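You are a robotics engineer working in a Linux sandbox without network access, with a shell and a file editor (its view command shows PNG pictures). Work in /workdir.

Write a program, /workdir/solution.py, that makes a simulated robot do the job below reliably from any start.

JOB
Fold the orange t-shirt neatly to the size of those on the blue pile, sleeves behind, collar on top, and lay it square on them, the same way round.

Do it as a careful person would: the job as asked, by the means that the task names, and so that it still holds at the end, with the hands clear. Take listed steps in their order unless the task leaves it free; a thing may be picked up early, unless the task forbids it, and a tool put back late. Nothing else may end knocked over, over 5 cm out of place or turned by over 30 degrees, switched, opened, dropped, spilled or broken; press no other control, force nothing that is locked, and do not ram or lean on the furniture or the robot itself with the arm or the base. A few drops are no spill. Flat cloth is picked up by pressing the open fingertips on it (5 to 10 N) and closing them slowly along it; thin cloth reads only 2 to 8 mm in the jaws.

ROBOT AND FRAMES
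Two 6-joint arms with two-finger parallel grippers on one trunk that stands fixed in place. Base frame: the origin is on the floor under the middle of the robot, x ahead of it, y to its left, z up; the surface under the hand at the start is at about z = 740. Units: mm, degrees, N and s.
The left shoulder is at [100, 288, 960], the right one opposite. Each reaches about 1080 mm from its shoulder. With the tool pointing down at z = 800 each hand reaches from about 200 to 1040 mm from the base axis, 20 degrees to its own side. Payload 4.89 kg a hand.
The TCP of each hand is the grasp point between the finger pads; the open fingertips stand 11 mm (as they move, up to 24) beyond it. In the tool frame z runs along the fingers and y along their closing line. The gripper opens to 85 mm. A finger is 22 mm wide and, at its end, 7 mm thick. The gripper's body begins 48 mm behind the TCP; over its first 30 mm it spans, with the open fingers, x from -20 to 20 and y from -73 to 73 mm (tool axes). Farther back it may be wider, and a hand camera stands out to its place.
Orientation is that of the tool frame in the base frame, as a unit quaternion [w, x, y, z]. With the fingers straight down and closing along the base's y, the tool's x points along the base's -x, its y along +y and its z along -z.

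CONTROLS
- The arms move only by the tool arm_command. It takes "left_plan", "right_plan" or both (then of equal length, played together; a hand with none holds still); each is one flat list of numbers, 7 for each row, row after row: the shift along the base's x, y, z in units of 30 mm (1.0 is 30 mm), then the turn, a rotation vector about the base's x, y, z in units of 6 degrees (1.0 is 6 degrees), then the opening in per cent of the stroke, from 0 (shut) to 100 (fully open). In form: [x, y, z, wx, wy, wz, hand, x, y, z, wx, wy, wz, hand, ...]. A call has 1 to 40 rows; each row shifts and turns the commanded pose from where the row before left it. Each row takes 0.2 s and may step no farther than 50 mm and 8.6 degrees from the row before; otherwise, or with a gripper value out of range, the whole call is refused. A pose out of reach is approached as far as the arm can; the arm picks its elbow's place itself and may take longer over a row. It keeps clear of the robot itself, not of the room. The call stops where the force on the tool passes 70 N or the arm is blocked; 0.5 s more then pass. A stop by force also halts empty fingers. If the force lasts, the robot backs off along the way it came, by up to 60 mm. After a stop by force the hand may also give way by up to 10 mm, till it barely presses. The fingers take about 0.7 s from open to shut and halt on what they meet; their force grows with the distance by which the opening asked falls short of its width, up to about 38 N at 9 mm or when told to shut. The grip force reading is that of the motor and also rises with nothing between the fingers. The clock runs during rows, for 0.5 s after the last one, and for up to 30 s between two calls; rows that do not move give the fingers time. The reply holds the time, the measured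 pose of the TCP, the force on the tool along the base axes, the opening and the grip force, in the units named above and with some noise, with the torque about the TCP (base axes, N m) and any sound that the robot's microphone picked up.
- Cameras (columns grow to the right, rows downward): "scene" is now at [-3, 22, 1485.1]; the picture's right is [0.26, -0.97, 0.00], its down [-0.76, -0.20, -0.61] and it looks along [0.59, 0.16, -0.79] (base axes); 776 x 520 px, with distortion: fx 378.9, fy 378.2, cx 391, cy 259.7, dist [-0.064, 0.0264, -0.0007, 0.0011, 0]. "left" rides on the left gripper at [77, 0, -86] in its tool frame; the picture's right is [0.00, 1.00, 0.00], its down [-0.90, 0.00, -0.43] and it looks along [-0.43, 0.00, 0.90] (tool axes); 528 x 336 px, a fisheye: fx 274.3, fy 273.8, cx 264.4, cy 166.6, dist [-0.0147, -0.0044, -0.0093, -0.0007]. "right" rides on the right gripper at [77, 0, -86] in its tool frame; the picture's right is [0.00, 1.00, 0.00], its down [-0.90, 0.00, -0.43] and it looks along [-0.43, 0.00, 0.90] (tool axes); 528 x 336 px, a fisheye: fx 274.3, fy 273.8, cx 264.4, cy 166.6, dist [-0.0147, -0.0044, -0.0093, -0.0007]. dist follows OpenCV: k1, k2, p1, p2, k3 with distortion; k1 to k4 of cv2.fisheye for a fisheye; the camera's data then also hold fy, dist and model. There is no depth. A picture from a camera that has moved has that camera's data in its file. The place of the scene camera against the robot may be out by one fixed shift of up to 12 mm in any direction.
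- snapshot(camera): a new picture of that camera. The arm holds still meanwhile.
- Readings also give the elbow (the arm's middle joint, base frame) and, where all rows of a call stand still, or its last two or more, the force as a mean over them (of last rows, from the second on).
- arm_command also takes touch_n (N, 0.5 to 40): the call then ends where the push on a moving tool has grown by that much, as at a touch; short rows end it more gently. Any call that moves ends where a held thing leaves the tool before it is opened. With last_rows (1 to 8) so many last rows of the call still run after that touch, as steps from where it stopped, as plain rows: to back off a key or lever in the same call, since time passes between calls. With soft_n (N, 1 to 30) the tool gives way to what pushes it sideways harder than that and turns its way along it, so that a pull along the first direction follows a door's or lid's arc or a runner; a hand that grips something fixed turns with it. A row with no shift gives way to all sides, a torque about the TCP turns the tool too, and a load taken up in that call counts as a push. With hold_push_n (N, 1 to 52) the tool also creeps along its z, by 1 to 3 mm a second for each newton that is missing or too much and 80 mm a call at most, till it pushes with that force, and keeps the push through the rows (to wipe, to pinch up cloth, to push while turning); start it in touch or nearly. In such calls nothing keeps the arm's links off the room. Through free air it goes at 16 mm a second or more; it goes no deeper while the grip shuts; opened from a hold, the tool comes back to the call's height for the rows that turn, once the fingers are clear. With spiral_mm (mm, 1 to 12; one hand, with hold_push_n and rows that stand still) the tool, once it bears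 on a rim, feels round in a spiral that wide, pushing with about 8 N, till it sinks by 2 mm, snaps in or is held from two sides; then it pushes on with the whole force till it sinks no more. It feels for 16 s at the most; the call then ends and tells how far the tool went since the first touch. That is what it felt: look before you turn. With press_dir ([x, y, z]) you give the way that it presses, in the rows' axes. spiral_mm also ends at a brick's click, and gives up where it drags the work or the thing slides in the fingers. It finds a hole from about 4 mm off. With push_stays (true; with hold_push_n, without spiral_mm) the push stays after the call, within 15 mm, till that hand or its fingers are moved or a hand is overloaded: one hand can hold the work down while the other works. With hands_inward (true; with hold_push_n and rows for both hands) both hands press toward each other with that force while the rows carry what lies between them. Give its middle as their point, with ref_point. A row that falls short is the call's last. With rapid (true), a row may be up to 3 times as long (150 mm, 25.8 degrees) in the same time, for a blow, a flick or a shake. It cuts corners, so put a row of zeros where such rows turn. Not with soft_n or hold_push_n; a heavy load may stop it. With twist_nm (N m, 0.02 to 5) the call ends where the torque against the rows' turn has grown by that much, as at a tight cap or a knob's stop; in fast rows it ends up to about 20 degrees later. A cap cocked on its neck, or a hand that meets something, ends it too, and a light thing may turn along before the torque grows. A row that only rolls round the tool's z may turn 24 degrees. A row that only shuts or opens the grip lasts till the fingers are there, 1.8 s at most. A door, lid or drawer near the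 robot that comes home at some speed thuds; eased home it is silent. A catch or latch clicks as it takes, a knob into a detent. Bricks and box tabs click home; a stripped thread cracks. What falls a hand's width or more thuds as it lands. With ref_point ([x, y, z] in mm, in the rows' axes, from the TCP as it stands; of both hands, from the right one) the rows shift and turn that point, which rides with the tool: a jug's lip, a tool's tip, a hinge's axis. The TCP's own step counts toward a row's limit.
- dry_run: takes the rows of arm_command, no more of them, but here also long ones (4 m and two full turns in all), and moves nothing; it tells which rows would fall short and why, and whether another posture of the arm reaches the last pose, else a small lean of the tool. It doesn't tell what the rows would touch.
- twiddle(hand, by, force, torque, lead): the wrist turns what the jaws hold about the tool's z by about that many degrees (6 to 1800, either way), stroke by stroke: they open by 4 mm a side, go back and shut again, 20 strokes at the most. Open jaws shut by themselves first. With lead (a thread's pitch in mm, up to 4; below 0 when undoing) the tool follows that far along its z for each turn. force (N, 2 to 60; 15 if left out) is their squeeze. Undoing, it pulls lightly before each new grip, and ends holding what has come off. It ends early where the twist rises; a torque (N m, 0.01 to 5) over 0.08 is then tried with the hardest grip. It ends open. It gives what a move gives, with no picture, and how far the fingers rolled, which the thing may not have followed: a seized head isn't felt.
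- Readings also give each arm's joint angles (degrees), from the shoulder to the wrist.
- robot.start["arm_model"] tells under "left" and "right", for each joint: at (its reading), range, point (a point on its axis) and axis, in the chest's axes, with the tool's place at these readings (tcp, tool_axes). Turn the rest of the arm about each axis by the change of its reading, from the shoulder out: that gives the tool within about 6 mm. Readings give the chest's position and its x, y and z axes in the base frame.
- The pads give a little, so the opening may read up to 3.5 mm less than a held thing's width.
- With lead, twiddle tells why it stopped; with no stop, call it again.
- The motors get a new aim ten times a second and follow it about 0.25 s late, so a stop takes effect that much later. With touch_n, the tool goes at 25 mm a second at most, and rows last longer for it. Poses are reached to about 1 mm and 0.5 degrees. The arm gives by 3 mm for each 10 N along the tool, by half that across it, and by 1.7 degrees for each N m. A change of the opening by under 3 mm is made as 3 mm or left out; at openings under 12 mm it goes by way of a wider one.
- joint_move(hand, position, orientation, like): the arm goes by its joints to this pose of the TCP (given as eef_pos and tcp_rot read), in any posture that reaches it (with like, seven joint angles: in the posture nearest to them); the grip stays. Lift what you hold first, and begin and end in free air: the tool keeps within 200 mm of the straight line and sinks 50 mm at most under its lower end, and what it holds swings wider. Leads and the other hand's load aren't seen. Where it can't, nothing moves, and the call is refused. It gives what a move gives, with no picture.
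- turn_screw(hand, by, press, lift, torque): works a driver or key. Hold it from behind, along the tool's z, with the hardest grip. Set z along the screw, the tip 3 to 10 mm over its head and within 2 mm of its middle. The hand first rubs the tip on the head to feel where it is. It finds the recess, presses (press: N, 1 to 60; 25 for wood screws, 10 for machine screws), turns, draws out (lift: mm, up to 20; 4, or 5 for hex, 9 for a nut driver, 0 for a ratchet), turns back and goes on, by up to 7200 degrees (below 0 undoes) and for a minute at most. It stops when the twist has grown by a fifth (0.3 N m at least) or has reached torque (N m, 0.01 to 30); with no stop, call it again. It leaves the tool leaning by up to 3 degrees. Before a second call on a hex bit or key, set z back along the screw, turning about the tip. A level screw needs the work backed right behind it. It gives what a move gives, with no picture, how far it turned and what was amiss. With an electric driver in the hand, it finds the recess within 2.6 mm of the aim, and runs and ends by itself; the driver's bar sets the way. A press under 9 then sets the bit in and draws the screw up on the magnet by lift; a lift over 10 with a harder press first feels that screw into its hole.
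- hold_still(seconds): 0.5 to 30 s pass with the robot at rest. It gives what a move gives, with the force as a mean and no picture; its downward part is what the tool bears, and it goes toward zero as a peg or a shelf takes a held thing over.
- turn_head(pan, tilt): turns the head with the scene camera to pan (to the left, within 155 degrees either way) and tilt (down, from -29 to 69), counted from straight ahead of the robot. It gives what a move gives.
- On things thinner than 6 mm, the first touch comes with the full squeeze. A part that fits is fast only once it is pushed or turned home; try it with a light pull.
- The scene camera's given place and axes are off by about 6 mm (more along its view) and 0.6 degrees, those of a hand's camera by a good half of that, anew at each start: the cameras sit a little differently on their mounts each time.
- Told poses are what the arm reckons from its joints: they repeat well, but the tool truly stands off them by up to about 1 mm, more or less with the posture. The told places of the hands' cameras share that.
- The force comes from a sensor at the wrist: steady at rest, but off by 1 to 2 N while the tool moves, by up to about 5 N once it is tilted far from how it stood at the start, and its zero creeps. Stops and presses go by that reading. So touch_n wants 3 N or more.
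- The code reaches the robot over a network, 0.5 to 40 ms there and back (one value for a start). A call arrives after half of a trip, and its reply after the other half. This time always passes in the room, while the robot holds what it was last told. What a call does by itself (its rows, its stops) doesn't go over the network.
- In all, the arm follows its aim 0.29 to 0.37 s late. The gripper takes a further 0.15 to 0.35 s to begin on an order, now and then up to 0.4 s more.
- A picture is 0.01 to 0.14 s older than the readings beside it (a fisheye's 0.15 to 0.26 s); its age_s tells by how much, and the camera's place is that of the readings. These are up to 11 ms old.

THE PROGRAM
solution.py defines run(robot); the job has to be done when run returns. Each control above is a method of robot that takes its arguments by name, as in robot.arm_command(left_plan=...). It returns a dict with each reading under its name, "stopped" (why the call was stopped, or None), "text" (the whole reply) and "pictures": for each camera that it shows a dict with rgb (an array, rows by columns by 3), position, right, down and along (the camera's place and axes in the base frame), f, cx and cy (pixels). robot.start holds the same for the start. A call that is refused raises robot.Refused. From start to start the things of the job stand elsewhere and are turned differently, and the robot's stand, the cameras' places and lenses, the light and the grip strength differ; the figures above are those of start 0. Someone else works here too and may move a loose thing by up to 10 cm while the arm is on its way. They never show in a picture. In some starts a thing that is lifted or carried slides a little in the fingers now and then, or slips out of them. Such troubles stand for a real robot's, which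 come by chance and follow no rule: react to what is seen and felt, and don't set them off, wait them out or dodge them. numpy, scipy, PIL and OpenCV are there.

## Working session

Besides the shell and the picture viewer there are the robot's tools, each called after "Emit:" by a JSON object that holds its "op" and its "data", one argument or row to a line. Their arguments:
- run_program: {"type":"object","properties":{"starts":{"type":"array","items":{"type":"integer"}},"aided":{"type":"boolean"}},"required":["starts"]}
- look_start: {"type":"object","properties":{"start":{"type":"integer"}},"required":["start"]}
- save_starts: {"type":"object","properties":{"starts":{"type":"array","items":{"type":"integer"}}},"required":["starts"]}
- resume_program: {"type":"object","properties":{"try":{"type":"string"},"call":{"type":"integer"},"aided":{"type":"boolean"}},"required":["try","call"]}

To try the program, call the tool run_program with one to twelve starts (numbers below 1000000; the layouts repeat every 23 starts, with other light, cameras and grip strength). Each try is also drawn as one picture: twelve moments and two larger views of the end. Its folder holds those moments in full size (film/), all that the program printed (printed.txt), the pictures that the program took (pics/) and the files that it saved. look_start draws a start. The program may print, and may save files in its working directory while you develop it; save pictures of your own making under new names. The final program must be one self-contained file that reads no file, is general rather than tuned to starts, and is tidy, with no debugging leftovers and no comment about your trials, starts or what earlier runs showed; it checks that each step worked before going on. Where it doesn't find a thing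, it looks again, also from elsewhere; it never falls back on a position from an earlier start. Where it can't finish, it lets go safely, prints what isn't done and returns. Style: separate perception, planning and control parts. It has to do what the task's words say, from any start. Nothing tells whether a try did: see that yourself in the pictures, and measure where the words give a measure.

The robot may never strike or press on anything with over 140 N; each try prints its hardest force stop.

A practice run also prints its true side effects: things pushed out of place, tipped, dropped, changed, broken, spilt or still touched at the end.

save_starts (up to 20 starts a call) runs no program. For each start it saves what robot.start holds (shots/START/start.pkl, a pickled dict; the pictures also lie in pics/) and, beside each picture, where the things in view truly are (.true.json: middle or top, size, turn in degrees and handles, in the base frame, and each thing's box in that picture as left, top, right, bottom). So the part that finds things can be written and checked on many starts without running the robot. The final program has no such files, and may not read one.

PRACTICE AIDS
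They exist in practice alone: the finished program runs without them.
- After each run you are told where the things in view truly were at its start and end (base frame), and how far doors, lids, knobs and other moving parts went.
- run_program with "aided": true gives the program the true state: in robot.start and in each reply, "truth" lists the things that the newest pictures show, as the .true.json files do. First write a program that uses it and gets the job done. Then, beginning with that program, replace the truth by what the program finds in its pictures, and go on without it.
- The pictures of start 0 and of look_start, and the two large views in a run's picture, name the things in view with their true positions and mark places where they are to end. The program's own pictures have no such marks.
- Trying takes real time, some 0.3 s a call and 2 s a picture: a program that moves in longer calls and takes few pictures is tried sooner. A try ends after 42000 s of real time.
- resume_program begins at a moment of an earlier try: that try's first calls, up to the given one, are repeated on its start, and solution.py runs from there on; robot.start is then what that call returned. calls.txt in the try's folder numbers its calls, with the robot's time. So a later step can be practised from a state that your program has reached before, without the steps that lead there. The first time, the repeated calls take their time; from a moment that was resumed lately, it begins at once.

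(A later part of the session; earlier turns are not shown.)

```bash
cd /workdir && ls && wc -l f/*.py && cat mkf.sh && cat f/a_head.py f/b_see.py
```

```text
__pycache__
f
mk.sh
mkf.sh
old
pics
runs
shots
solution.py
src
start0
tools
view
x
  102 f/a_head.py
  227 f/b_see.py
  132 f/c_find.py
  360 f/d_plan.py
  179 f/e_act.py
  297 f/g_job.py
   73 f/z_debug.py
 1370 total
#!/bin/bash
# mkf.sh [extra files]: builds solution.py from f/ (plus development extras)
cd /workdir; cat f/[a-y]_*.py "$@" > solution.py; python3 -m py_compile solution.py && wc -l solution.py
"""Folds the crumpled orange t-shirt and lays it on the blue pile.

The shirt is spread by passing it from corner to corner until both hands hold its hem. It is laid face
down and folded in half, its sides are folded in, and it is turned over onto the pile.
Lengths are in mm and angles in degrees; heights count from the table's top.
"""
from functools import partial
from itertools import product

import cv2
import numpy as np
from scipy.spatial.transform import Rotation

HANDS = ("left", "right")
SIDE = {"left": 1, "right": -1}
OTHER = {"left": "right", "right": "left"}
ATTEMPTS = 8
TABLE_Z = 740.0
TIP = 23.0  # from the TCP to the ends of the nearly shut fingers

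# The t-shirt laid flat, in a frame between its neck points that points toward the hem.
LENGTH = 470.0
NECK, SLEEVE_TIP, SLEEVE_END, ARMPIT, HEM = np.array([(0, 58), (114, 260), (197, 216), (195, 172), (LENGTH, 173)], float)
# The folded ones, in a frame at their middle that points away from the collar.
PILE_SIZE, PILE_TOP, PILE_HEIGHT = np.array([244.0, 215.0]), np.array([228.0, 200.0]), 41.0
FOLD = 238.0  # where the shirt is folded across
CREASE = 86.0  # where its sides are folded in
DRAG = 170.0  # how far it is drawn over the table as it lands, which opens its sleeves


class Setback(Exception):
    """A step did not turn out as it should."""


# ---------------------------------------------------------------- Geometry

def unit(v):
    v = np.asarray(v, float)
    return v / max(np.linalg.norm(v), 1e-9)


def heading(degrees):
    return np.array([np.cos(np.radians(degrees)), np.sin(np.radians(degrees))])


def angle(v):
    return float(np.degrees(np.arctan2(v[1], v[0])))


def wrap(degrees, period=360):
    return (degrees + period / 2) % period - period / 2


def leftward(v):
    return np.array([-v[1], v[0]])


def mirror(points, side=-1):
    return np.asarray(points, float) * (1, side)


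def distance(a, b):
    return float(np.linalg.norm(np.asarray(a)[:2] - np.asarray(b)[:2]))


def above(xy, height):
    return np.array([xy[0], xy[1], TABLE_Z + height], float)


def around(xy, radius):
    return xy[0] - radius, xy[0] + radius, xy[1] - radius, xy[1] + radius


def inside(bounds, xy, margin=0.0):
    x, y = xy[..., 0], xy[..., 1]
    return (x > bounds[0] + margin) & (x < bounds[1] - margin) & (y > bounds[2] + margin) & (y < bounds[3] - margin)


class Frame:
    """A place and a direction in the table's plane; local points are (along, to the left)."""

    def __init__(self, origin, turn):
        self.origin, self.turn = np.array(origin[:2], float), float(turn)
        self.axes = np.array([heading(turn), heading(turn + 90)])

    def place(self, local):
        return self.origin + np.asarray(local, float) @ self.axes

    def direction(self, local):
        return np.asarray(local, float) @ self.axes

    def local(self, point):
        return (np.asarray(point, float)[..., :2] - self.origin) @ self.axes.T

    def moved(self, along=0.0, left=0.0, turn=0.0):
        return Frame(self.place((along, left)), self.turn + turn)

    def side(self, hand):
        """+1 if that hand works on this frame's left, else -1."""
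        return SIDE[hand] if self.axes[0][0] > 0 else -SIDE[hand]


# ---------------------------------------------------------------- Perception

def project(camera, points):
    """Pixels of points in the base frame, and their distances from the lens."""
    d = np.asarray(points, float) - camera["position"]
    x, y, z = d @ camera["right"], d @ camera["down"], d @ camera["along"]
    k = camera["dist"]
    if camera["model"] == "fisheye":
        r = np.maximum(np.hypot(x, y), 1e-9)
        t = np.arctan2(r, z)
        bent = t * np.polyval([k[3], k[2], k[1], k[0], 1], t * t)
        u, v, seen = x * bent / r, y * bent / r, t < 1.02
    else:
        a, b = x / np.maximum(z, 1e-6), y / np.maximum(z, 1e-6)
        r2 = np.minimum(a * a + b * b, 9)
        gain = np.polyval([k[4], k[1], k[0], 1], r2)
        u = a * gain + 2 * k[2] * a * b + k[3] * (r2 + 2 * a * a)
        v = b * gain + k[2] * (r2 + 2 * b * b) + 2 * k[3] * a * b
        seen = r2 < 3
    pixels = np.stack([u * camera["f"] + camera["cx"], v * camera["fy"] + camera["cy"]], -1)
    pixels[~seen] = -1000
    return pixels.astype(np.float32), np.linalg.norm(d, axis=-1)


def hidden(camera, points):
    """Which points lie behind a part of the robot (camera["bodies"]: rods with radii)."""
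    rays = points - camera["position"]
    rays /= np.linalg.norm(rays, axis=-1, keepdims=True)
    covered = np.zeros(points.shape[:-1], bool)
    for a, b, radius in camera["bodies"]:
        steps = int(np.linalg.norm(b - a) / (0.6 * radius)) + 2
        for ball in np.linspace(a, b, steps) - camera["position"]:
            if ball @ ball > (1.1 * radius) ** 2:
                covered |= rays @ ball > np.sqrt(ball @ ball - radius ** 2)
    return covered


def glare_level(red):
    """The level at which the red saturates, which slopes across the picture; None if it nowhere does."""
    flat = (red > 205) & (cv2.morphologyEx(red, cv2.MORPH_GRADIENT, disc(2)) < 6)
    if flat.sum() < 1500:
        return None
    terms = np.dstack([np.ones_like(red), *(index - index[flat].mean() for index in np.indices(red.shape))])
    level = np.percentile(red[flat], 90)
    for slack in (20, 6, 3, 3):
        chosen = flat & (red > level - slack)
        known = terms[chosen]
        level = terms @ np.linalg.solve(known.T @ known + np.diag([0, 2e5, 2e5]), known.T @ red[chosen])
    return np.clip(level, 200, 255).astype(np.float32)


def balanced(rgb):
    """The picture scaled so that its glare is white, and the table's tone in it.

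    The tone is the table's redness (r - g) / r in the shade and its blue level in the sun.
    """
    smooth = cv2.GaussianBlur(rgb.astype(np.float32), (0, 0), 0.7)
    level = glare_level(smooth[..., 0])
    if level is not None:
        smooth *= (level.max() / level)[..., None]
    pixels = smooth.reshape(-1, 3)[::5]
    glare = pixels[pixels.sum(1) >= np.percentile(pixels.sum(1), 98)].mean(0)
    gain = 255 / (glare if glare.min() > 205 else np.float32(max(glare.max(), 235)))
    r, g, b = (pixels * gain).T
    shaded, sunlit = (r > 50) & (r < 215) & (g < 1.03 * r) & (g > 0.79 * r) & (b < 0.95 * g), (r > 235) & (g > r - 20)
    return smooth * gain, (np.percentile(1 - g[shaded] / r[shaded], 35) if shaded.sum() > 300 else 0.08,
                           np.percentile(b[sunlit], 55) if sunlit.sum() > 300 else 230)


def disc(radius):
    return cv2.getStructuringElement(cv2.MORPH_ELLIPSE, (2 * int(radius) + 1,) * 2)


def shadow_rim(shadow, pale, light, cell):
    """A shadow with its soft rim: the cells near it, and the pale ones in which the light rises steadily from there."""
    light = cv2.GaussianBlur(light, (0, 0), 3 / cell)
    shadow = cv2.morphologyEx(shadow.astype(np.uint8), cv2.MORPH_OPEN, disc(5 / cell))
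    reached = shadow > 0
    for _ in range(5):
        reached |= pale & (light > cv2.erode(np.where(reached, light, 999), disc(18 / cell)) + 2)
    return reached | (cv2.dilate(shadow, disc(18 / cell)) > 0)


def orange(r, g, b, tone, cell, wary=True):
    """Per cell: +1 for orange cloth, -1 for anything else, and how far that can be trusted."""
    needed = np.minimum(3 + r * (tone[0] + 0.12), 20 + 170 * tone[0])
    vote = np.clip((r - g - needed) / (0.35 * needed + 2), -1, 1)
    trust = np.interp(g, [225, 245], [1, 0.02]) * np.interp(r, [12, 30], [0.05, 1])
    # Cloth in full sun fades to the same cream as the table does at the rim of a shadow.
    faded = np.clip(np.maximum(r - g - 22, np.interp(tone[1], [140, 240, 253], [100, 200, 222]) - b) / 11, -1, 1)
    if wary:
        doubtful = shadow_rim((r > 20) & (r < 235) & (vote < -0.3), (r - g < 28) & (b > 0.765 * g), b, cell)
        faded = np.where(doubtful, np.minimum(faded, np.maximum(r - g - 42, 0) / 11), faded)
    sunlit = (r > 243) & (faded > vote)
    vote = np.maximum(np.where(sunlit, faded, vote), np.interp(g, [235, 250], [-1, -0.7]))
    return vote, np.where(sunlit & (faded > 0), np.maximum(trust, 0.2), trust)


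def blue(r, g, b, tone, cell):
    return np.clip((b - 1.05 * r - 2) / (0.03 * b + 2), -1, 1), np.interp(r, [235, 250], [1, 0.05])


def bare(r, g, b, tone, cell):
    """+1 for the table's own top, -1 for the browner ground and for anything blue."""
    pale = np.clip((r * (tone[0] + 0.07) - (r - g)) / (0.03 * r + 1), -1, 1)
    return np.minimum(pale, -blue(r, g, b, tone, cell)[0]), np.interp(r, [15, 40], [0.05, 1])


class TopView:
    """What pictures show of a level plane, as a map from +1 (yes) over 0 (not seen) to -1 (no)."""

    def __init__(self, pictures, bounds, table=None, judge=orange, height=2.0, cell=2.0):
        self.corner, self.cell = np.array([bounds[0], bounds[2]], float), cell
        x, y = np.meshgrid(np.arange(bounds[0], bounds[1], cell), np.arange(bounds[2], bounds[3], cell), indexing="ij")
        self.xy = np.stack([x, y], -1)
        points = np.stack([x, y, np.full_like(x, TABLE_Z + height)], -1)
        self.layers = [self._layer(camera, points, judge) for camera in pictures]
        total = sum(weight for _, _, weight in self.layers)
        votes = sum(vote * weight for _, vote, weight in self.layers) / (total + 0.002)
        filled = cv2.morphologyEx(votes.astype(np.float32), cv2.MORPH_CLOSE, disc(4.5 / cell))
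        self.map = cv2.morphologyEx(filled, cv2.MORPH_OPEN, disc(3 / cell))
        if table is not None:
            self.map[~inside(table, self.xy, 8)] = -0.3

    def _layer(self, camera, points, judge):
        pixels, reach = project(camera, points)
        picture, tone = balanced(camera["rgb"])
        colours = cv2.remap(picture, pixels, None, cv2.INTER_LINEAR)
        framed = inside((0, picture.shape[1] - 1, 0, picture.shape[0] - 1), pixels, 2)
        covered = cv2.resize(hidden(camera, points[::3, ::3]).astype(np.float32), framed.shape[::-1]) > 0.01
        vote, trust = judge(*np.moveaxis(colours, -1, 0), tone, self.cell)
        return colours, vote, trust * (framed & ~covered) * (550 / reach) ** 6

    def at(self, points, image=None):
        cells = ((np.asarray(points) - self.corner) / self.cell).astype(np.float32)
        flat = cells.reshape(-1, 2)[:, ::-1]
        flat = np.resize(flat, (len(flat) // 1000 + 1, 1000, 2))
        values = cv2.remap(self.map if image is None else image, flat, None, cv2.INTER_LINEAR)
        return values.ravel()[:cells.size // 2].reshape(cells.shape[:-1])

    def blob(self, near=None):
        """The points of the largest patch, or of a large one nearest to a place."""
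        mask = cv2.morphologyEx((self.map > 0.1).astype(np.uint8), cv2.MORPH_OPEN, disc(4.5 / self.cell))
        joined = cv2.morphologyEx(mask, cv2.MORPH_CLOSE, disc(11 / self.cell))
        count, labels, stats, _ = cv2.connectedComponentsWithStats(joined)
        if count < 2:
            return np.zeros((0, 2))
        areas = stats[1:, cv2.CC_STAT_AREA]
        patches = [self.xy[labels == i + 1] for i in np.argsort(-areas) if areas[i] > 0.2 * areas.max()]
        if near is None:
            return patches[0]
        return min(patches, key=lambda patch: np.linalg.norm(patch - near, axis=1).min())

    def edges(self, points, normals, span, blur=9):
        """How far along each normal the map steps from yes to no, and how clearly (0 to 1)."""
        offsets = np.arange(-span - blur, span + blur + 1.0)
        profile = self.at(points[:, None] + normals[:, None] * offsets[:, None])
        kernel = np.array([[1] * blur + [0] + [-1] * blur], np.float32) / (2 * blur)
        step, offsets = cv2.filter2D(profile, -1, kernel)[:, blur:-blur], offsets[blur:-blur]
        best = np.argmax(step - 0.1 * np.abs(offsets) / span, axis=1)
        return offsets[best], step[np.arange(len(best)), best]


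def outline(*lines, spacing=8.0):
    """Points and outward normals along lines that have the cloth on their left."""
    points, normals = [], []
    for line in lines:
        for a, b in zip(np.array(line[:-1], float), np.array(line[1:], float)):
            count = max(1, round(distance(a, b) / spacing))
            points += [a + (b - a) * (i + 0.5) / count for i in range(count)]
            normals += [-leftward(unit(b - a))] * count
    return np.array(points), np.array(normals)


def symmetric(*line):
    """The outline of a line on a frame's left and of its mirror image."""
    return outline(line, mirror(line[::-1]))


def box(length, width):
    return symmetric((length / 2, 0), (length / 2, width / 2), (-length / 2, width / 2), (-length / 2, 0))


def fit_outline(view, shape, guess, shift=60.0, turn=15.0):
    """The frame near a guess in which an outline matches the view, and how well (1 at best)."""
    points, normals = shape
    middle = points.mean(0)
    steps = np.arange(-shift, shift + 1, 7.0)
    shifts = np.stack(np.meshgrid(steps, steps), -1).reshape(-1, 1, 2)
    best = -np.inf
    for extra in np.arange(-turn, turn + 0.1, 2.5):
        frame = Frame(guess.place(middle), guess.turn + extra).moved(*-middle)
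        p, n = frame.place(points[::2]), frame.direction(normals[::2])
        score = (view.at(p - 8 * n + shifts) - view.at(p + 8 * n + shifts)).mean(1)
        score -= 0.1 * np.linalg.norm(shifts[:, 0], axis=1) / 100
        if score.max() > best:
            best, found = score.max(), Frame(frame.origin + shifts[score.argmax(), 0], frame.turn)
    levers = points - middle
    slopes = np.column_stack([normals, (levers[:, 0] * normals[:, 1] - levers[:, 1] * normals[:, 0]) / 100])
    for span in (14, 12, 10, 10):
        offsets, clear = view.edges(found.place(points), found.direction(normals), span)
        weighted = slopes.T * np.clip(clear - 0.4, 0, 1) / (1 + (offsets / (0.4 * span)) ** 2)
        along, left, twist = np.linalg.solve(weighted @ slopes + 0.3 * np.eye(3), weighted @ offsets)
        found = found.moved(*(middle + (along, left)), np.degrees(twist / 100)).moved(*-middle)
    return found, float(np.clip(clear, 0, 1).mean())


def best_run(values):
    """Start and end of the stretch with the largest sum."""
    sums = np.concatenate([[0], np.cumsum(values)])
    end = np.argmax(sums - np.minimum.accumulate(sums))
    return np.argmin(sums[:end + 1]), end


def find_table(pictures):
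    """The table's top as (near, far, right, left), or None."""
    view = TopView(pictures, (150, 1550, -1000, 1000), judge=bare, height=0, cell=5)
    votes = np.clip(8 * view.map, -1, 1) - 0.05
    right, left = votes.shape[1] // 4, 3 * votes.shape[1] // 4
    for _ in range(3):
        near, far = best_run(votes[:, right:left].sum(1))
        right, left = best_run(votes[near:far].sum(0))
    if min(far - near, left - right) * view.cell < 500:
        return None
    return tuple(view.corner[[0, 0, 1, 1]] + view.cell * (np.array([near, far, right, left]) - 0.5))
```

```bash
cd /workdir && cat f/c_find.py
```

```text
def seam_depth(view, frame, seam):
    """How much darker than both its sides a curved seam is, at the best place near where it is expected."""
    points, normals = frame.place(seam[0]), frame.direction(seam[1])
    shifts = frame.direction(np.stack(np.meshgrid(np.arange(-14, 15, 2.0), np.arange(-12, 13, 2.0)), -1).reshape(-1, 1, 2))
    depths = []
    for colours, _, _ in view.layers:
        shade = cv2.GaussianBlur(np.log(colours.sum(-1) + 20), (0, 0), 1.5 / view.cell)
        inner, on, outer = (view.at(points + shifts + offset * normals, shade) for offset in (-7, 0, 7))
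        depths.append(np.percentile(np.minimum(inner, outer) - on, 40, axis=1).max())
    return float(max(depths))


def shows_front(view, shirt):
    """Whether the deep scoop of the collar's front lies on top."""
    return seam_depth(view, shirt, symmetric((24, 62), (45, 55), (63, 42), (75, 22), (80, 0))) > 0.014


def find_pile(pictures, table):
    """Roughly where the blue pile is, or None."""
    points = TopView(pictures, table, table, blue, PILE_HEIGHT, 4).blob()
    return points.mean(0) if len(points) * 4 ** 2 > 0.3 * PILE_TOP.prod() else None


def measure_pile(picture, near, turn=None):
    """The pile's frame, or None if it is not seen clearly. Its collar tells the direction unless that is known."""
    view = TopView([picture], around(near, 270), None, blue, PILE_HEIGHT - 3, 1.5)
    points = view.blob(near)
    if len(points) < 500:
        return None
    middle, _, square = cv2.minAreaRect(points.astype(np.float32))
    turns = (square, square + 90) if turn is None else (turn + wrap(square - turn, 90),)
    pile, match = max((fit_outline(view, box(*PILE_TOP), Frame(middle, t), 21, 7.5) for t in turns),
                      key=lambda fit: fit[1])
    if turn is None:
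        collar = symmetric((-105, 62), (-85, 56), (-72, 48), (-64, 40), (-50, 30), (-44, 15), (-43, 0))
        lead = seam_depth(view, pile, collar) - seam_depth(view, pile.moved(turn=180), collar)
        if abs(lead) < 0.012:
            return None
        pile = pile.moved(turn=180 * (lead < 0))
    return pile if match > 0.5 else None


def track_pile(pictures, pile):
    """The pile's frame, changed only if the pictures show clearly that it has been moved."""
    view = TopView(pictures, around(pile.origin, 300), None, blue, PILE_HEIGHT - 3, 2.5)
    (moved, new), (_, old) = (fit_outline(view, box(*PILE_TOP), pile, *slack) for slack in ((112, 20), (7, 2.5)))
    return moved if new > max(old + 0.15, 0.45) else pile


def find_shirt(pictures, table):
    """Points all over the orange shirt, or None."""
    points = TopView(pictures, table, table, orange, 6, 3).blob()
    return points if 12000 < len(points) * 3 ** 2 < 260000 else None


def find_sleeves(view, laid, ends):
    """Each hand's sleeve tip and the way it points, in a shirt that two hands have laid down by two corners.

    laid points the way the hands went and ends are their last places. They held both sleeves, or a sleeve
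    and the opposite corner of the hem. Returns None if the shirt looks like neither.
    """
    held = {hand: (ends[hand], laid.side(hand) * laid.axes[1]) for hand in HANDS}
    options = [(find_skirt(view, laid)[1], held)]
    for hand in HANDS:
        side = -laid.side(hand)
        sleeve, hem = mirror(SLEEVE_TIP, -side), mirror(HEM, side)
        turned = Frame((0, 0), angle(ends[OTHER[hand]] - ends[hand]) - angle(hem - sleeve))
        guess = Frame((ends["left"] + ends["right"]) / 2 - turned.place((sleeve + hem) / 2), turned.turn)
        line = [ARMPIT + (90, 0), ARMPIT, SLEEVE_END, SLEEVE_TIP, NECK, (12, 0), mirror(NECK)]
        shirt, match = fit_outline(view, outline(mirror(line, side)[::side]), guess, 60, 20)
        loose = shirt.place(mirror(SLEEVE_TIP, side)), shirt.direction(mirror(heading(100), side))
        options.append((match, {**held, OTHER[hand]: loose}))
    match, sleeves = max(options, key=lambda option: option[0])
    return sleeves if match > 0.55 else None


def find_skirt(view, laid):
    """The shirt's frame, from its lower half, after it was laid down by both sleeves; and how well that fits."""
    return fit_outline(view, symmetric((LENGTH, 0), HEM, HEM - (170, 0)), laid.moved(SLEEVE_TIP[0], turn=180), 70, 15)


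def find_collar(view, guess):
    """The shirt's frame, from its collar and shoulders, while the hem is still held up; and how well that fits."""
    return fit_outline(view, symmetric(0.6 * NECK + 0.4 * SLEEVE_TIP, NECK, (10, 25), (12, 0)), guess, 42, 5)


def find_halved(view, guess):
    """The shirt's frame, from the corners of the body folded in half; and how well that fits."""
    side = HEM[1] + 6
    fold, hem = symmetric((FOLD + 8, 0), (FOLD + 8, side), (FOLD - 26, side)), symmetric((54, side), (28, side))
    return fit_outline(view, (np.vstack([fold[0], hem[0]]), np.vstack([fold[1], hem[1]])), guess, 21, 7.5)


def find_cuff(view, shirt, side):
    """A point on the outer edge of a sleeve, and that edge's normal; None if no sleeve stands out from the body."""
    along = np.arange(20, 231, 5.0)
    line = np.column_stack([along, np.full_like(along, 218 * side)])
    offsets, clear = view.edges(shirt.place(line), np.tile(side * shirt.axes[1], (len(along), 1)), 60, 14)
    out = 218 + offsets
    corners = np.where(clear > 0.4, np.clip(out, 165, 200), HEM[1])
    beyond = (out - np.interp(along, (30, 220), (np.median(corners[:5]), np.median(corners[-5:])))) * (clear > 0.4)
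    along, out = along[beyond > 10], out[beyond > 10]
    if len(along) < 10 or np.sum(beyond > 20) < 5:
        return None
    middle = np.clip(155, along[3], along[-5])
    near = np.argsort(np.abs(along - middle))[:7]
    slope, there = np.polyfit(along[near] - middle, out[near], 1)
    return shirt.place((middle, side * there)), shirt.direction(unit((-np.clip(slope, -0.6, 0.4), side)))


def measure_folded(picture, frame, table, height):
    """The folded shirt's middle, its size and how far anything sticks out of it; None if it is not seen.

    A sunlit edge may or may not be cloth, and beyond the table the ground looks like the shirt.
    Within that doubt, the edges are taken to be those of a shirt of the pile's size at the given frame.
    """
    def edges(points):
        low, high = np.percentile(frame.local(points), (1.5, 98.5), axis=0)
        return np.array([-low, high]) + 0.0155 * (high - low)

    views = [TopView([picture], around(frame.origin, 350), table, partial(orange, wary=wary), height) for wary in (True, False)]
    sure, likely = (view.blob(frame.origin) for view in views)
    if min(len(sure), len(likely)) < 1000:
        return None
    cells = views[0].xy
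    due = edges(cells[on_pile(frame, cells) & inside(table, cells, 8)])
    found = np.clip(due, edges(sure), edges(likely))
    low, high = found - due
    stray = (np.array([-frame.local(sure), frame.local(sure)]).max(1) - found).max()
    return frame.moved(*(high - low) / 2), PILE_SIZE + low + high, stray
```

```bash
cd /workdir && cat f/d_plan.py
```

```text
# ---------------------------------------------------------------- Planning

def shoulder(hand):
    return np.array([60.0, 420.0 * SIDE[hand], 960.0])


def bearing(hand, xy):
    """The direction in which the arm reaches out to a place; as a yaw, the middle of the wrist's range."""
    return angle(np.asarray(xy)[:2] - shoulder(hand)[:2]) + 12 * SIDE[hand]


def tool_down(yaw=0.0, lean=(0.0, 0.0)):
    """Fingers down. At yaw 0 they close along y, the camera toward the robot; they point along lean (degrees)."""
    return (Rotation.from_rotvec([lean[1], -lean[0], 0], degrees=True)
            * Rotation.from_euler("z", yaw, degrees=True) * Rotation.from_quat([0, 1, 0, 0]))


class Pose:
    """The fingertips' place, the tool's yaw and lean, and the opening in mm (None: as it is)."""

    def __init__(self, tip, yaw, lean=(0.0, 0.0), opening=None):
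        self.tip, self.yaw, self.lean, self.opening = np.array(tip, float), float(yaw), np.array(lean, float), opening

    def rotation(self):
        return tool_down(self.yaw, self.lean)

    def but(self, shift=(0, 0, 0), **changes):
        return Pose(**{**vars(self), "tip": self.tip + shift, **changes})


class Posture:
    """Where an arm's links stand, elbow up, for a pose of its tool. Its stretch spans upper arm and forearm."""

    def __init__(self, hand, pose):
        self.tip, self.axes = pose.tip, pose.rotation().as_matrix()
        self.base, forward = shoulder(hand), self.axes[:, 2]
        self.wrist = self.tip - (242 + TIP) * forward
        reach = self.wrist - self.base
        swing = angle(reach) + SIDE[hand] * np.degrees(np.arcsin(min(134 / np.hypot(*reach[:2]), 1)))
        out, across = np.append(heading(swing), 0), np.append(heading(swing + 90), 0)
        self.knuckle = self.wrist - 100 * unit(np.cross(forward, across))
        ahead, up = (self.knuckle - self.base) @ out, self.knuckle[2] - self.base[2]
        self.stretch = np.hypot(ahead, up)
        rise = np.arctan2(up, ahead) + np.arccos(np.clip((425 ** 2 + self.stretch ** 2 - 392 ** 2) / (850 * self.stretch), -1, 1))
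        self.elbow = self.base + 425 * (np.cos(rise) * out + [0, 0, np.sin(rise)])
        self.forearm_end = self.base + ahead * out + [0, 0, up]
        self.inset = -138 * SIDE[hand] * across

    def on_tool(self, x, y, z):
        return self.tip + self.axes @ [x, y, z - TIP]

    def rods(self, opening):
        """The arm and its gripper as rods (end, end, radius)."""
        tool = self.on_tool
        rods = [(self.base + self.inset, self.elbow + self.inset, 70), (self.elbow + self.inset, self.elbow, 75),
                (self.elbow, self.forearm_end, 52), (self.forearm_end, self.knuckle, 55), (self.knuckle, self.wrist, 55),
                (self.wrist, tool(0, 0, -140), 50), (tool(0, 0, -140), tool(0, 0, -75), 40), (tool(60, 0, -105), tool(85, 0, -100), 30)]
        for side in (1, -1):
            pad = side * (opening / 2 + 5)
            rods += [(tool(0, pad, TIP - 10 - opening / 8), tool(0, pad, -20), 14), (tool(0, pad + 8 * side, -25), tool(0, 55 * side, -65), 22)]
        return rods

    def feasible(self):
        """Whether the arm gets there, with its camera clear of the table."""
        return 232 < self.stretch < 803 and self.on_tool(85, 0, -100)[2] > TABLE_Z + 45


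def within_reach(hand, pose, limit=790):
    """The pose, leant outward or inward as far as the arm needs, and turned no farther than the wrist goes."""
    middle = bearing(hand, pose.tip)
    pose = pose.but(yaw=np.clip(pose.yaw, middle - 150, middle + 150))
    for _ in range(32):
        stretch = Posture(hand, pose).stretch
        if 240 < stretch < limit:
            break
        pose = pose.but(lean=pose.lean + heading(middle) * (3 if stretch > 500 else -3))
    return pose


def viewpoint(hand, xy, height):
    """A pose that has the hand's camera at that height over a place, or aimed at it from as near as it gets."""
    inward = unit(shoulder(hand)[:2] - xy)
    for back in range(0, 600, 15):
        lean = np.degrees(np.arctan(-back * inward / height)) - (13, 0)
        camera = above(xy + back * inward - (15, 0), height)
        pose = Pose(camera - tool_down(0, lean).apply([77, 0, -86 - TIP]), 0, lean, 85.0)
        if Posture(hand, pose).stretch < 785:
            break
    return pose


def resting(hand):
    return Pose(above((520, 450 * SIDE[hand]), 320), 0)


def on_pile(pile, xy, margin=0.0):
    return (np.abs(pile.local(xy)) < PILE_SIZE / 2 + margin).all(-1)


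def rim(pile):
    return pile.place(box(*PILE_SIZE)[0])


class Grip:
    """A pinch: the fingertips come down around centre and close along across.

    outward is the side of the gripped cloth that faces away from the other hand once it hangs.
    """
    thickness = base = scoop = 0.0
    yaw, spins = None, (0,)
    press, least = 7.0, 0.0  # the force on the cloth (N), and the least that the jaws should then read

    def approach(self, hand):
        """The pose in which the open fingers just touch, with the least lean that the arm allows."""
        middle = bearing(hand, self.centre) if self.yaw is None else self.yaw
        choices = product(self.spins, range(-39, 40, 3), range(-12, 13, 3))
        for spin, sway, tilt in sorted(choices, key=lambda c: (c[0] / 4) ** 2 + c[1] ** 2 + 3 * (c[2] - self.scoop) ** 2):
            across = heading(angle(self.across) + spin)
            height = self.base + 2 + 0.2 * self.thickness + np.sin(np.radians(np.abs([sway, tilt]))) @ (11, self.opening / 2)
            pose = Pose(above(self.centre, height), middle + wrap(angle(across) + 90 - middle, 180),
                        sway * leftward(across) - tilt * across, self.opening)
            if Posture(hand, pose).feasible() and Posture(hand, pose.but((0, 0, 80))).feasible():
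                return pose
        raise Setback("the cloth is out of the %s hand's reach" % hand)

    def deepen(self):
        """Takes in more cloth, after a pinch that did not hold."""


class TopGrip(Grip):
    """A pinch into the middle of the cloth that lies on the pile."""
    opening, spins, base, thickness = 50.0, range(-90, 91, 15), PILE_HEIGHT, 20.0

    def __init__(self, pile):
        self.centre, self.across, self.outward = pile.origin, pile.axes[1], pile.axes[0]

    def aim(self, view):
        points = view.blob(self.centre)
        points = points[np.linalg.norm(points - self.centre, axis=1) < 70]
        if len(points) < 50:
            raise Setback("the cloth is not where it was")
        self.centre = points.mean(0)


class TipGrip(Grip):
    """A pinch around a tip of the cloth."""
    opening, spins = 40.0, range(-75, 91, 15)

    def __init__(self, tip, outward):
        self.centre, self.across, self.outward = tip - 17 * outward, leftward(outward), outward

    @classmethod
    def farthest(cls, points, way):
        """The grip of the tip that lies farthest along a way."""
        depth = (points @ way).max() - points @ way
        tip = points[depth < 8].mean(0)
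        near = points[(depth < 45) & (np.linalg.norm(points - tip, axis=1) < 70)]
        return cls(tip, unit(tip - near.mean(0) + 2 * way) if len(near) else way)

    def aim(self, view):
        points = view.blob(self.centre)
        points = points[np.linalg.norm(points - self.centre, axis=1) < 60]
        if len(points) < 50 or ((points - self.centre) @ self.outward).max() > 55:
            raise Setback("the cloth's tip is not where it was")
        self.centre = self.farthest(points, self.outward).centre


class EdgeGrip(Grip):
    """A pinch across an edge of the cloth: one finger comes down by gap beside it, the other by bite on it.

    across is that edge's normal. At a corner, end is the normal of the other edge, which is margin away.
    """

    def __init__(self, edge, across, end=None, margin=16.0, bite=24.0, gap=7.0, **more):
        self.edge, self.across, self.outward = edge, across, across
        self.end, self.margin, self.bite, self.gap = end, margin, bite, gap
        vars(self).update(more)

    @property
    def centre(self):
        return self.edge - self.across * (self.bite - self.gap) / 2

    @property
    def opening(self):
        return self.bite + self.gap

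    def aim(self, view):
        def offset(point, normal):
            offsets, clear = view.edges(point + np.outer([-6, 0, 6], leftward(normal)), np.array([normal] * 3), 22)
            return normal * np.median(offsets) * (np.median(clear) > 0.55)

        for _ in range(2):
            self.edge = self.edge + offset(self.edge, self.across)
            if self.end is not None:
                self.edge = self.edge + offset(self.edge - 0.8 * self.bite * self.across + self.margin * self.end, self.end)
        if view.at(self.edge - np.outer([10, 20, 30], self.across)).max() < -0.3:
            raise Setback("the cloth's edge is not where it was")

    def deepen(self):
        self.bite += 8


def choose_corner(points, hand, pile, hint):
    """The grip of a tip that stands out, away from the pile, on the hand's own side or near a hint."""
    middle = points.mean(0)
    offsets = points - middle
    score = np.linalg.norm(offsets, axis=1)
    score += 0.25 * SIDE[hand] * offsets[:, 1] if hint is None else -0.8 * np.linalg.norm(points - hint, axis=1)
    score -= 300 * on_pile(pile, points, 40) + 3 * np.maximum(np.linalg.norm(points - shoulder(hand)[:2], axis=1) - 990, 0)
    tip = points[score.argmax()]
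    near = points[np.linalg.norm(points - tip, axis=1) < 60]
    return TipGrip.farthest(near, unit(tip - middle))


def pair(frame, yaws, along, height, span, lean=(0.0, 0.0)):
    """Poses of both hands, span apart across a frame."""
    return {hand: within_reach(hand, Pose(above(frame.place((along, frame.side(hand) * span / 2)), height), yaws[hand], lean))
            for hand in HANDS}


def together(poses):
    return {hand: [both[hand] for both in poses] for hand in HANDS}


class Layout:
    """Where the work is done: in a lane on the free side of the pile, which the lead hand works on."""

    def __init__(self, table, pile, lead=None):
        self.table = table
        self.lead = lead or ("left" if pile.origin[1] < (table[2] + table[3]) / 2 else "right")
        self.other, self.free = OTHER[self.lead], SIDE[self.lead]
        self.pile_rim = rim(pile)
        self.y = self.free * max((self.free * self.pile_rim[:, 1]).max() + 285, 0)
        self.x = max(table[0] + 30, 425)
        # The last fold turns the shirt over, so it is laid out the opposite way to those on the pile.
        self.turn = 0 if pile.axes[0][0] < 0 else 180
        near, far = Frame((self.x, self.y), 180), Frame((self.x + 350, self.y), 0)
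        self.first_lay, self.second_lay = (near, far) if self.turn == 0 else (far, near)

    def rope(self, hand):
        """The way on which one hand lays the hanging shirt down across the lane, as (place, height)."""
        x = max(self.table[0] + 140, 570)
        way = ((-200, 600), (-185, 500), (170, 130), (330, 20)) if hand == self.lead else ((60, 600), (50, 500), (-120, 150), (-200, 20))
        return [(np.array([x, self.y + self.free * y]), height) for y, height in way]

    def folding_place(self):
        """The shirt's frame that keeps it on the table and off the pile, and asks the least of the arms."""
        corners = np.array([(-5, 60), (-5, 180), SLEEVE_TIP + (0, 15), SLEEVE_END + (10, 20), (330, 190)])
        corners = np.vstack([corners, mirror(corners)])
        # Along, to the side, and the reach that the arm has there without leaning; how much that counts.
        tasks = np.array([(FOLD, 85, 880, 3), (155, 235, 900, 2), (150, -25, 900, 1), (325, 160, 880, 0.5), (-DRAG, 160, 760, 0.4)])

        def cost(frame):
            places = frame.place(corners)
            total = 0.12 * (frame.turn - self.turn) ** 2 + 0.02 * abs(frame.origin[1] - self.y)
            total += 10 * np.maximum(np.array(self.table)[[0, 2]] + 25 - places, 0).sum()
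            total += 10 * np.maximum(places + 25 - np.array(self.table)[[1, 3]], 0).sum()
            pile = frame.local(self.pile_rim)
            needed = np.interp(pile[:, 0], [-220, -120, -20, 220, 260, 350, 400], [0, 200, 280, 285, 220, 220, 0])
            total += 10 * max((needed - np.abs(pile[:, 1])).max(), 0)
            for hand in HANDS:
                hands = frame.place(mirror(tasks[:, :2], frame.side(hand)))
                reach = np.linalg.norm(hands - shoulder(hand)[:2], axis=1)
                total += (np.maximum(reach - tasks[:, 2], 0) + np.maximum(385 - reach, 0) + np.maximum(385 - hands[:, 0], 0)) @ tasks[:, 3]
            return total

        start = self.x + (0 if self.turn == 0 else 300)
        choices = product(range(-20, 181, 20), range(-100, 61, 20), range(-20, 21, 5))
        return min((Frame((start + dx, self.y + self.free * dy), self.turn + turn) for dx, dy, turn in choices), key=cost)


def side_fold(hand, start, shirt, grip, height, slant):
    """The arc that takes a pinched cuff over to the other side, and the way in which the hand then leaves.

    At its end the fingers point back by slant, so that the cuff falls flat.
    """
    side = shirt.side(hand)
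    held = mirror(shirt.local(start.tip[:2] - grip.opening / 2 * grip.across), side)
    end = above(shirt.place((held[0], side * (2 * CREASE + 17 - held[1]))), height)
    onward = shirt.direction(mirror(shirt.axes @ grip.across))
    spin, rise = wrap(angle(onward) - angle(grip.across), 180), 0.31 * distance(start.tip, end)
    arc = []
    for t in np.linspace(0, np.pi, 7)[1:]:
        part = (1 - np.cos(t)) / 2
        tip = start.tip + (end - start.tip) * part + [0, 0, rise * np.sin(t)]
        arc.append(within_reach(hand, Pose(tip, start.yaw + spin * t / np.pi, start.lean * (1 - part) - slant * part * onward)))
    return arc, onward


def stacking(pile, yaws, length, span, depths, slant=0):
    """Each hand's poses that set the hanging package's collar end on the pile's and lower the rest along it.

    depths tell how much of its length each hand has gathered. The fingers come to point back by slant,
    or by as much of it as the arms have room for.
    """
    start, lean, paths = -length / 2 - 20, -slant * pile.axes[0], {}
    for hand in HANDS:
        hanging = length - depths[hand]
        end = start + hanging
        way = ((start - 15, hanging + 42, 0), (start - 3, hanging - 5, 0), (start + 0.4 * hanging, 0.68 * hanging, 0.3),
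               (end - 35, 60, 0.7), (end - 3, 20, 1), (end + 25, 15, 1), (end + 56, 15, 1))
        *paths[hand], leaving = [pair(pile, yaws, along, PILE_HEIGHT + height, span, part * lean)[hand] for along, height, part in way]
        if slant > 0 and np.any(leaving.lean != lean):
            return stacking(pile, yaws, length, span, depths, slant - 6)
    return paths


def landing(pile, shirt):
    """Where to aim the package, whose collar end lands a little toward the side that it comes from."""
    side = np.sign(pile.local(shirt.origin)[1])
    return pile.moved(0, -3 * side, 2 * side)


def pats(hand, pile):
    """Poses in which the open fingertips press the shirt on the pile flat."""
    middle = bearing(hand, pile.origin)
    spots = [(along, left) for along, way in ((-65, 1), (0, -1), (62, 1)) for left in (25 * way, -25 * way)]
    return [within_reach(hand, Pose(above(pile.place(spot), PILE_HEIGHT + 1), middle + wrap(pile.turn - middle, 180), opening=85.0))
            for spot in spots]


def stacking_place(table, pile, shirt):
    """The pile's frame, slid toward the robot and the folded shirt as far as both hands need to reach over it."""
    yaws = {hand: wrap(pile.turn, 180) - 90 * SIDE[hand] for hand in HANDS}
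    toward = np.sign([-pile.axes[0][0], pile.local(shirt.origin)[1]])
    best, least = pile, np.inf
    for slide in sorted(product(range(0, 241, 20), range(0, 181, 20)), key=sum):
        place = pile.moved(*toward * slide)
        overhang = table[0] - rim(place)[:, 0].min()
        cost = 0.5 * sum(slide) + 40 * np.count_nonzero(slide) + any(slide) * 0.25 * max(overhang, 0) ** 2
        if cost >= least or inside((-20, 280, -130, 130), shirt.local(rim(place))).any():
            continue
        paths = stacking(landing(place, shirt), yaws, 245, 185, dict.fromkeys(HANDS, 20))
        cost += max(8 * max(np.linalg.norm(pose.lean) - easy, 0) + 1000 * (not Posture(hand, pose).feasible())
                    for hand in HANDS for pose, easy in zip(paths[hand], (55, 49, 40, 30, 22, 20)))
        if cost < least:
            best, least = place, cost
    return best


def push(pile, axis, by):
    """A hand, its poses and how far they slide the pile along one of its axes: by, or as much of it as the hand can."""
    way = pile.axes[axis] * np.sign(by)
    strokes = []
    for hand in HANDS:
        poses, done = [], 0.0
        yaw = bearing(hand, pile.origin) + wrap(angle(way) - bearing(hand, pile.origin), 180)
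        for along in [-30, *np.linspace(0, abs(by), 6)]:
            place = pile.origin + way * (along - PILE_SIZE[axis] / 2 - 9)
            options = (Pose(above(place, abs(lean) / 6 - 6), yaw, way * lean, 85.0) for lean in (21, 14, 28, 7, 0, -7, -14, -21))
            pose = next((p for p in options if Posture(hand, p).feasible() and Posture(hand, p.but((0, 0, 100))).feasible()), None)
            if pose is None:
                break
            poses.append(pose)
            done = max(along, 0)
        merit = done + sum(pose.lean @ way for pose in poses) / 10 - distance(pile.origin, shoulder(hand)) / 100
        strokes.append((merit, hand, poses, done * np.sign(by)))
    return max(strokes, key=lambda stroke: stroke[0])[1:]
```

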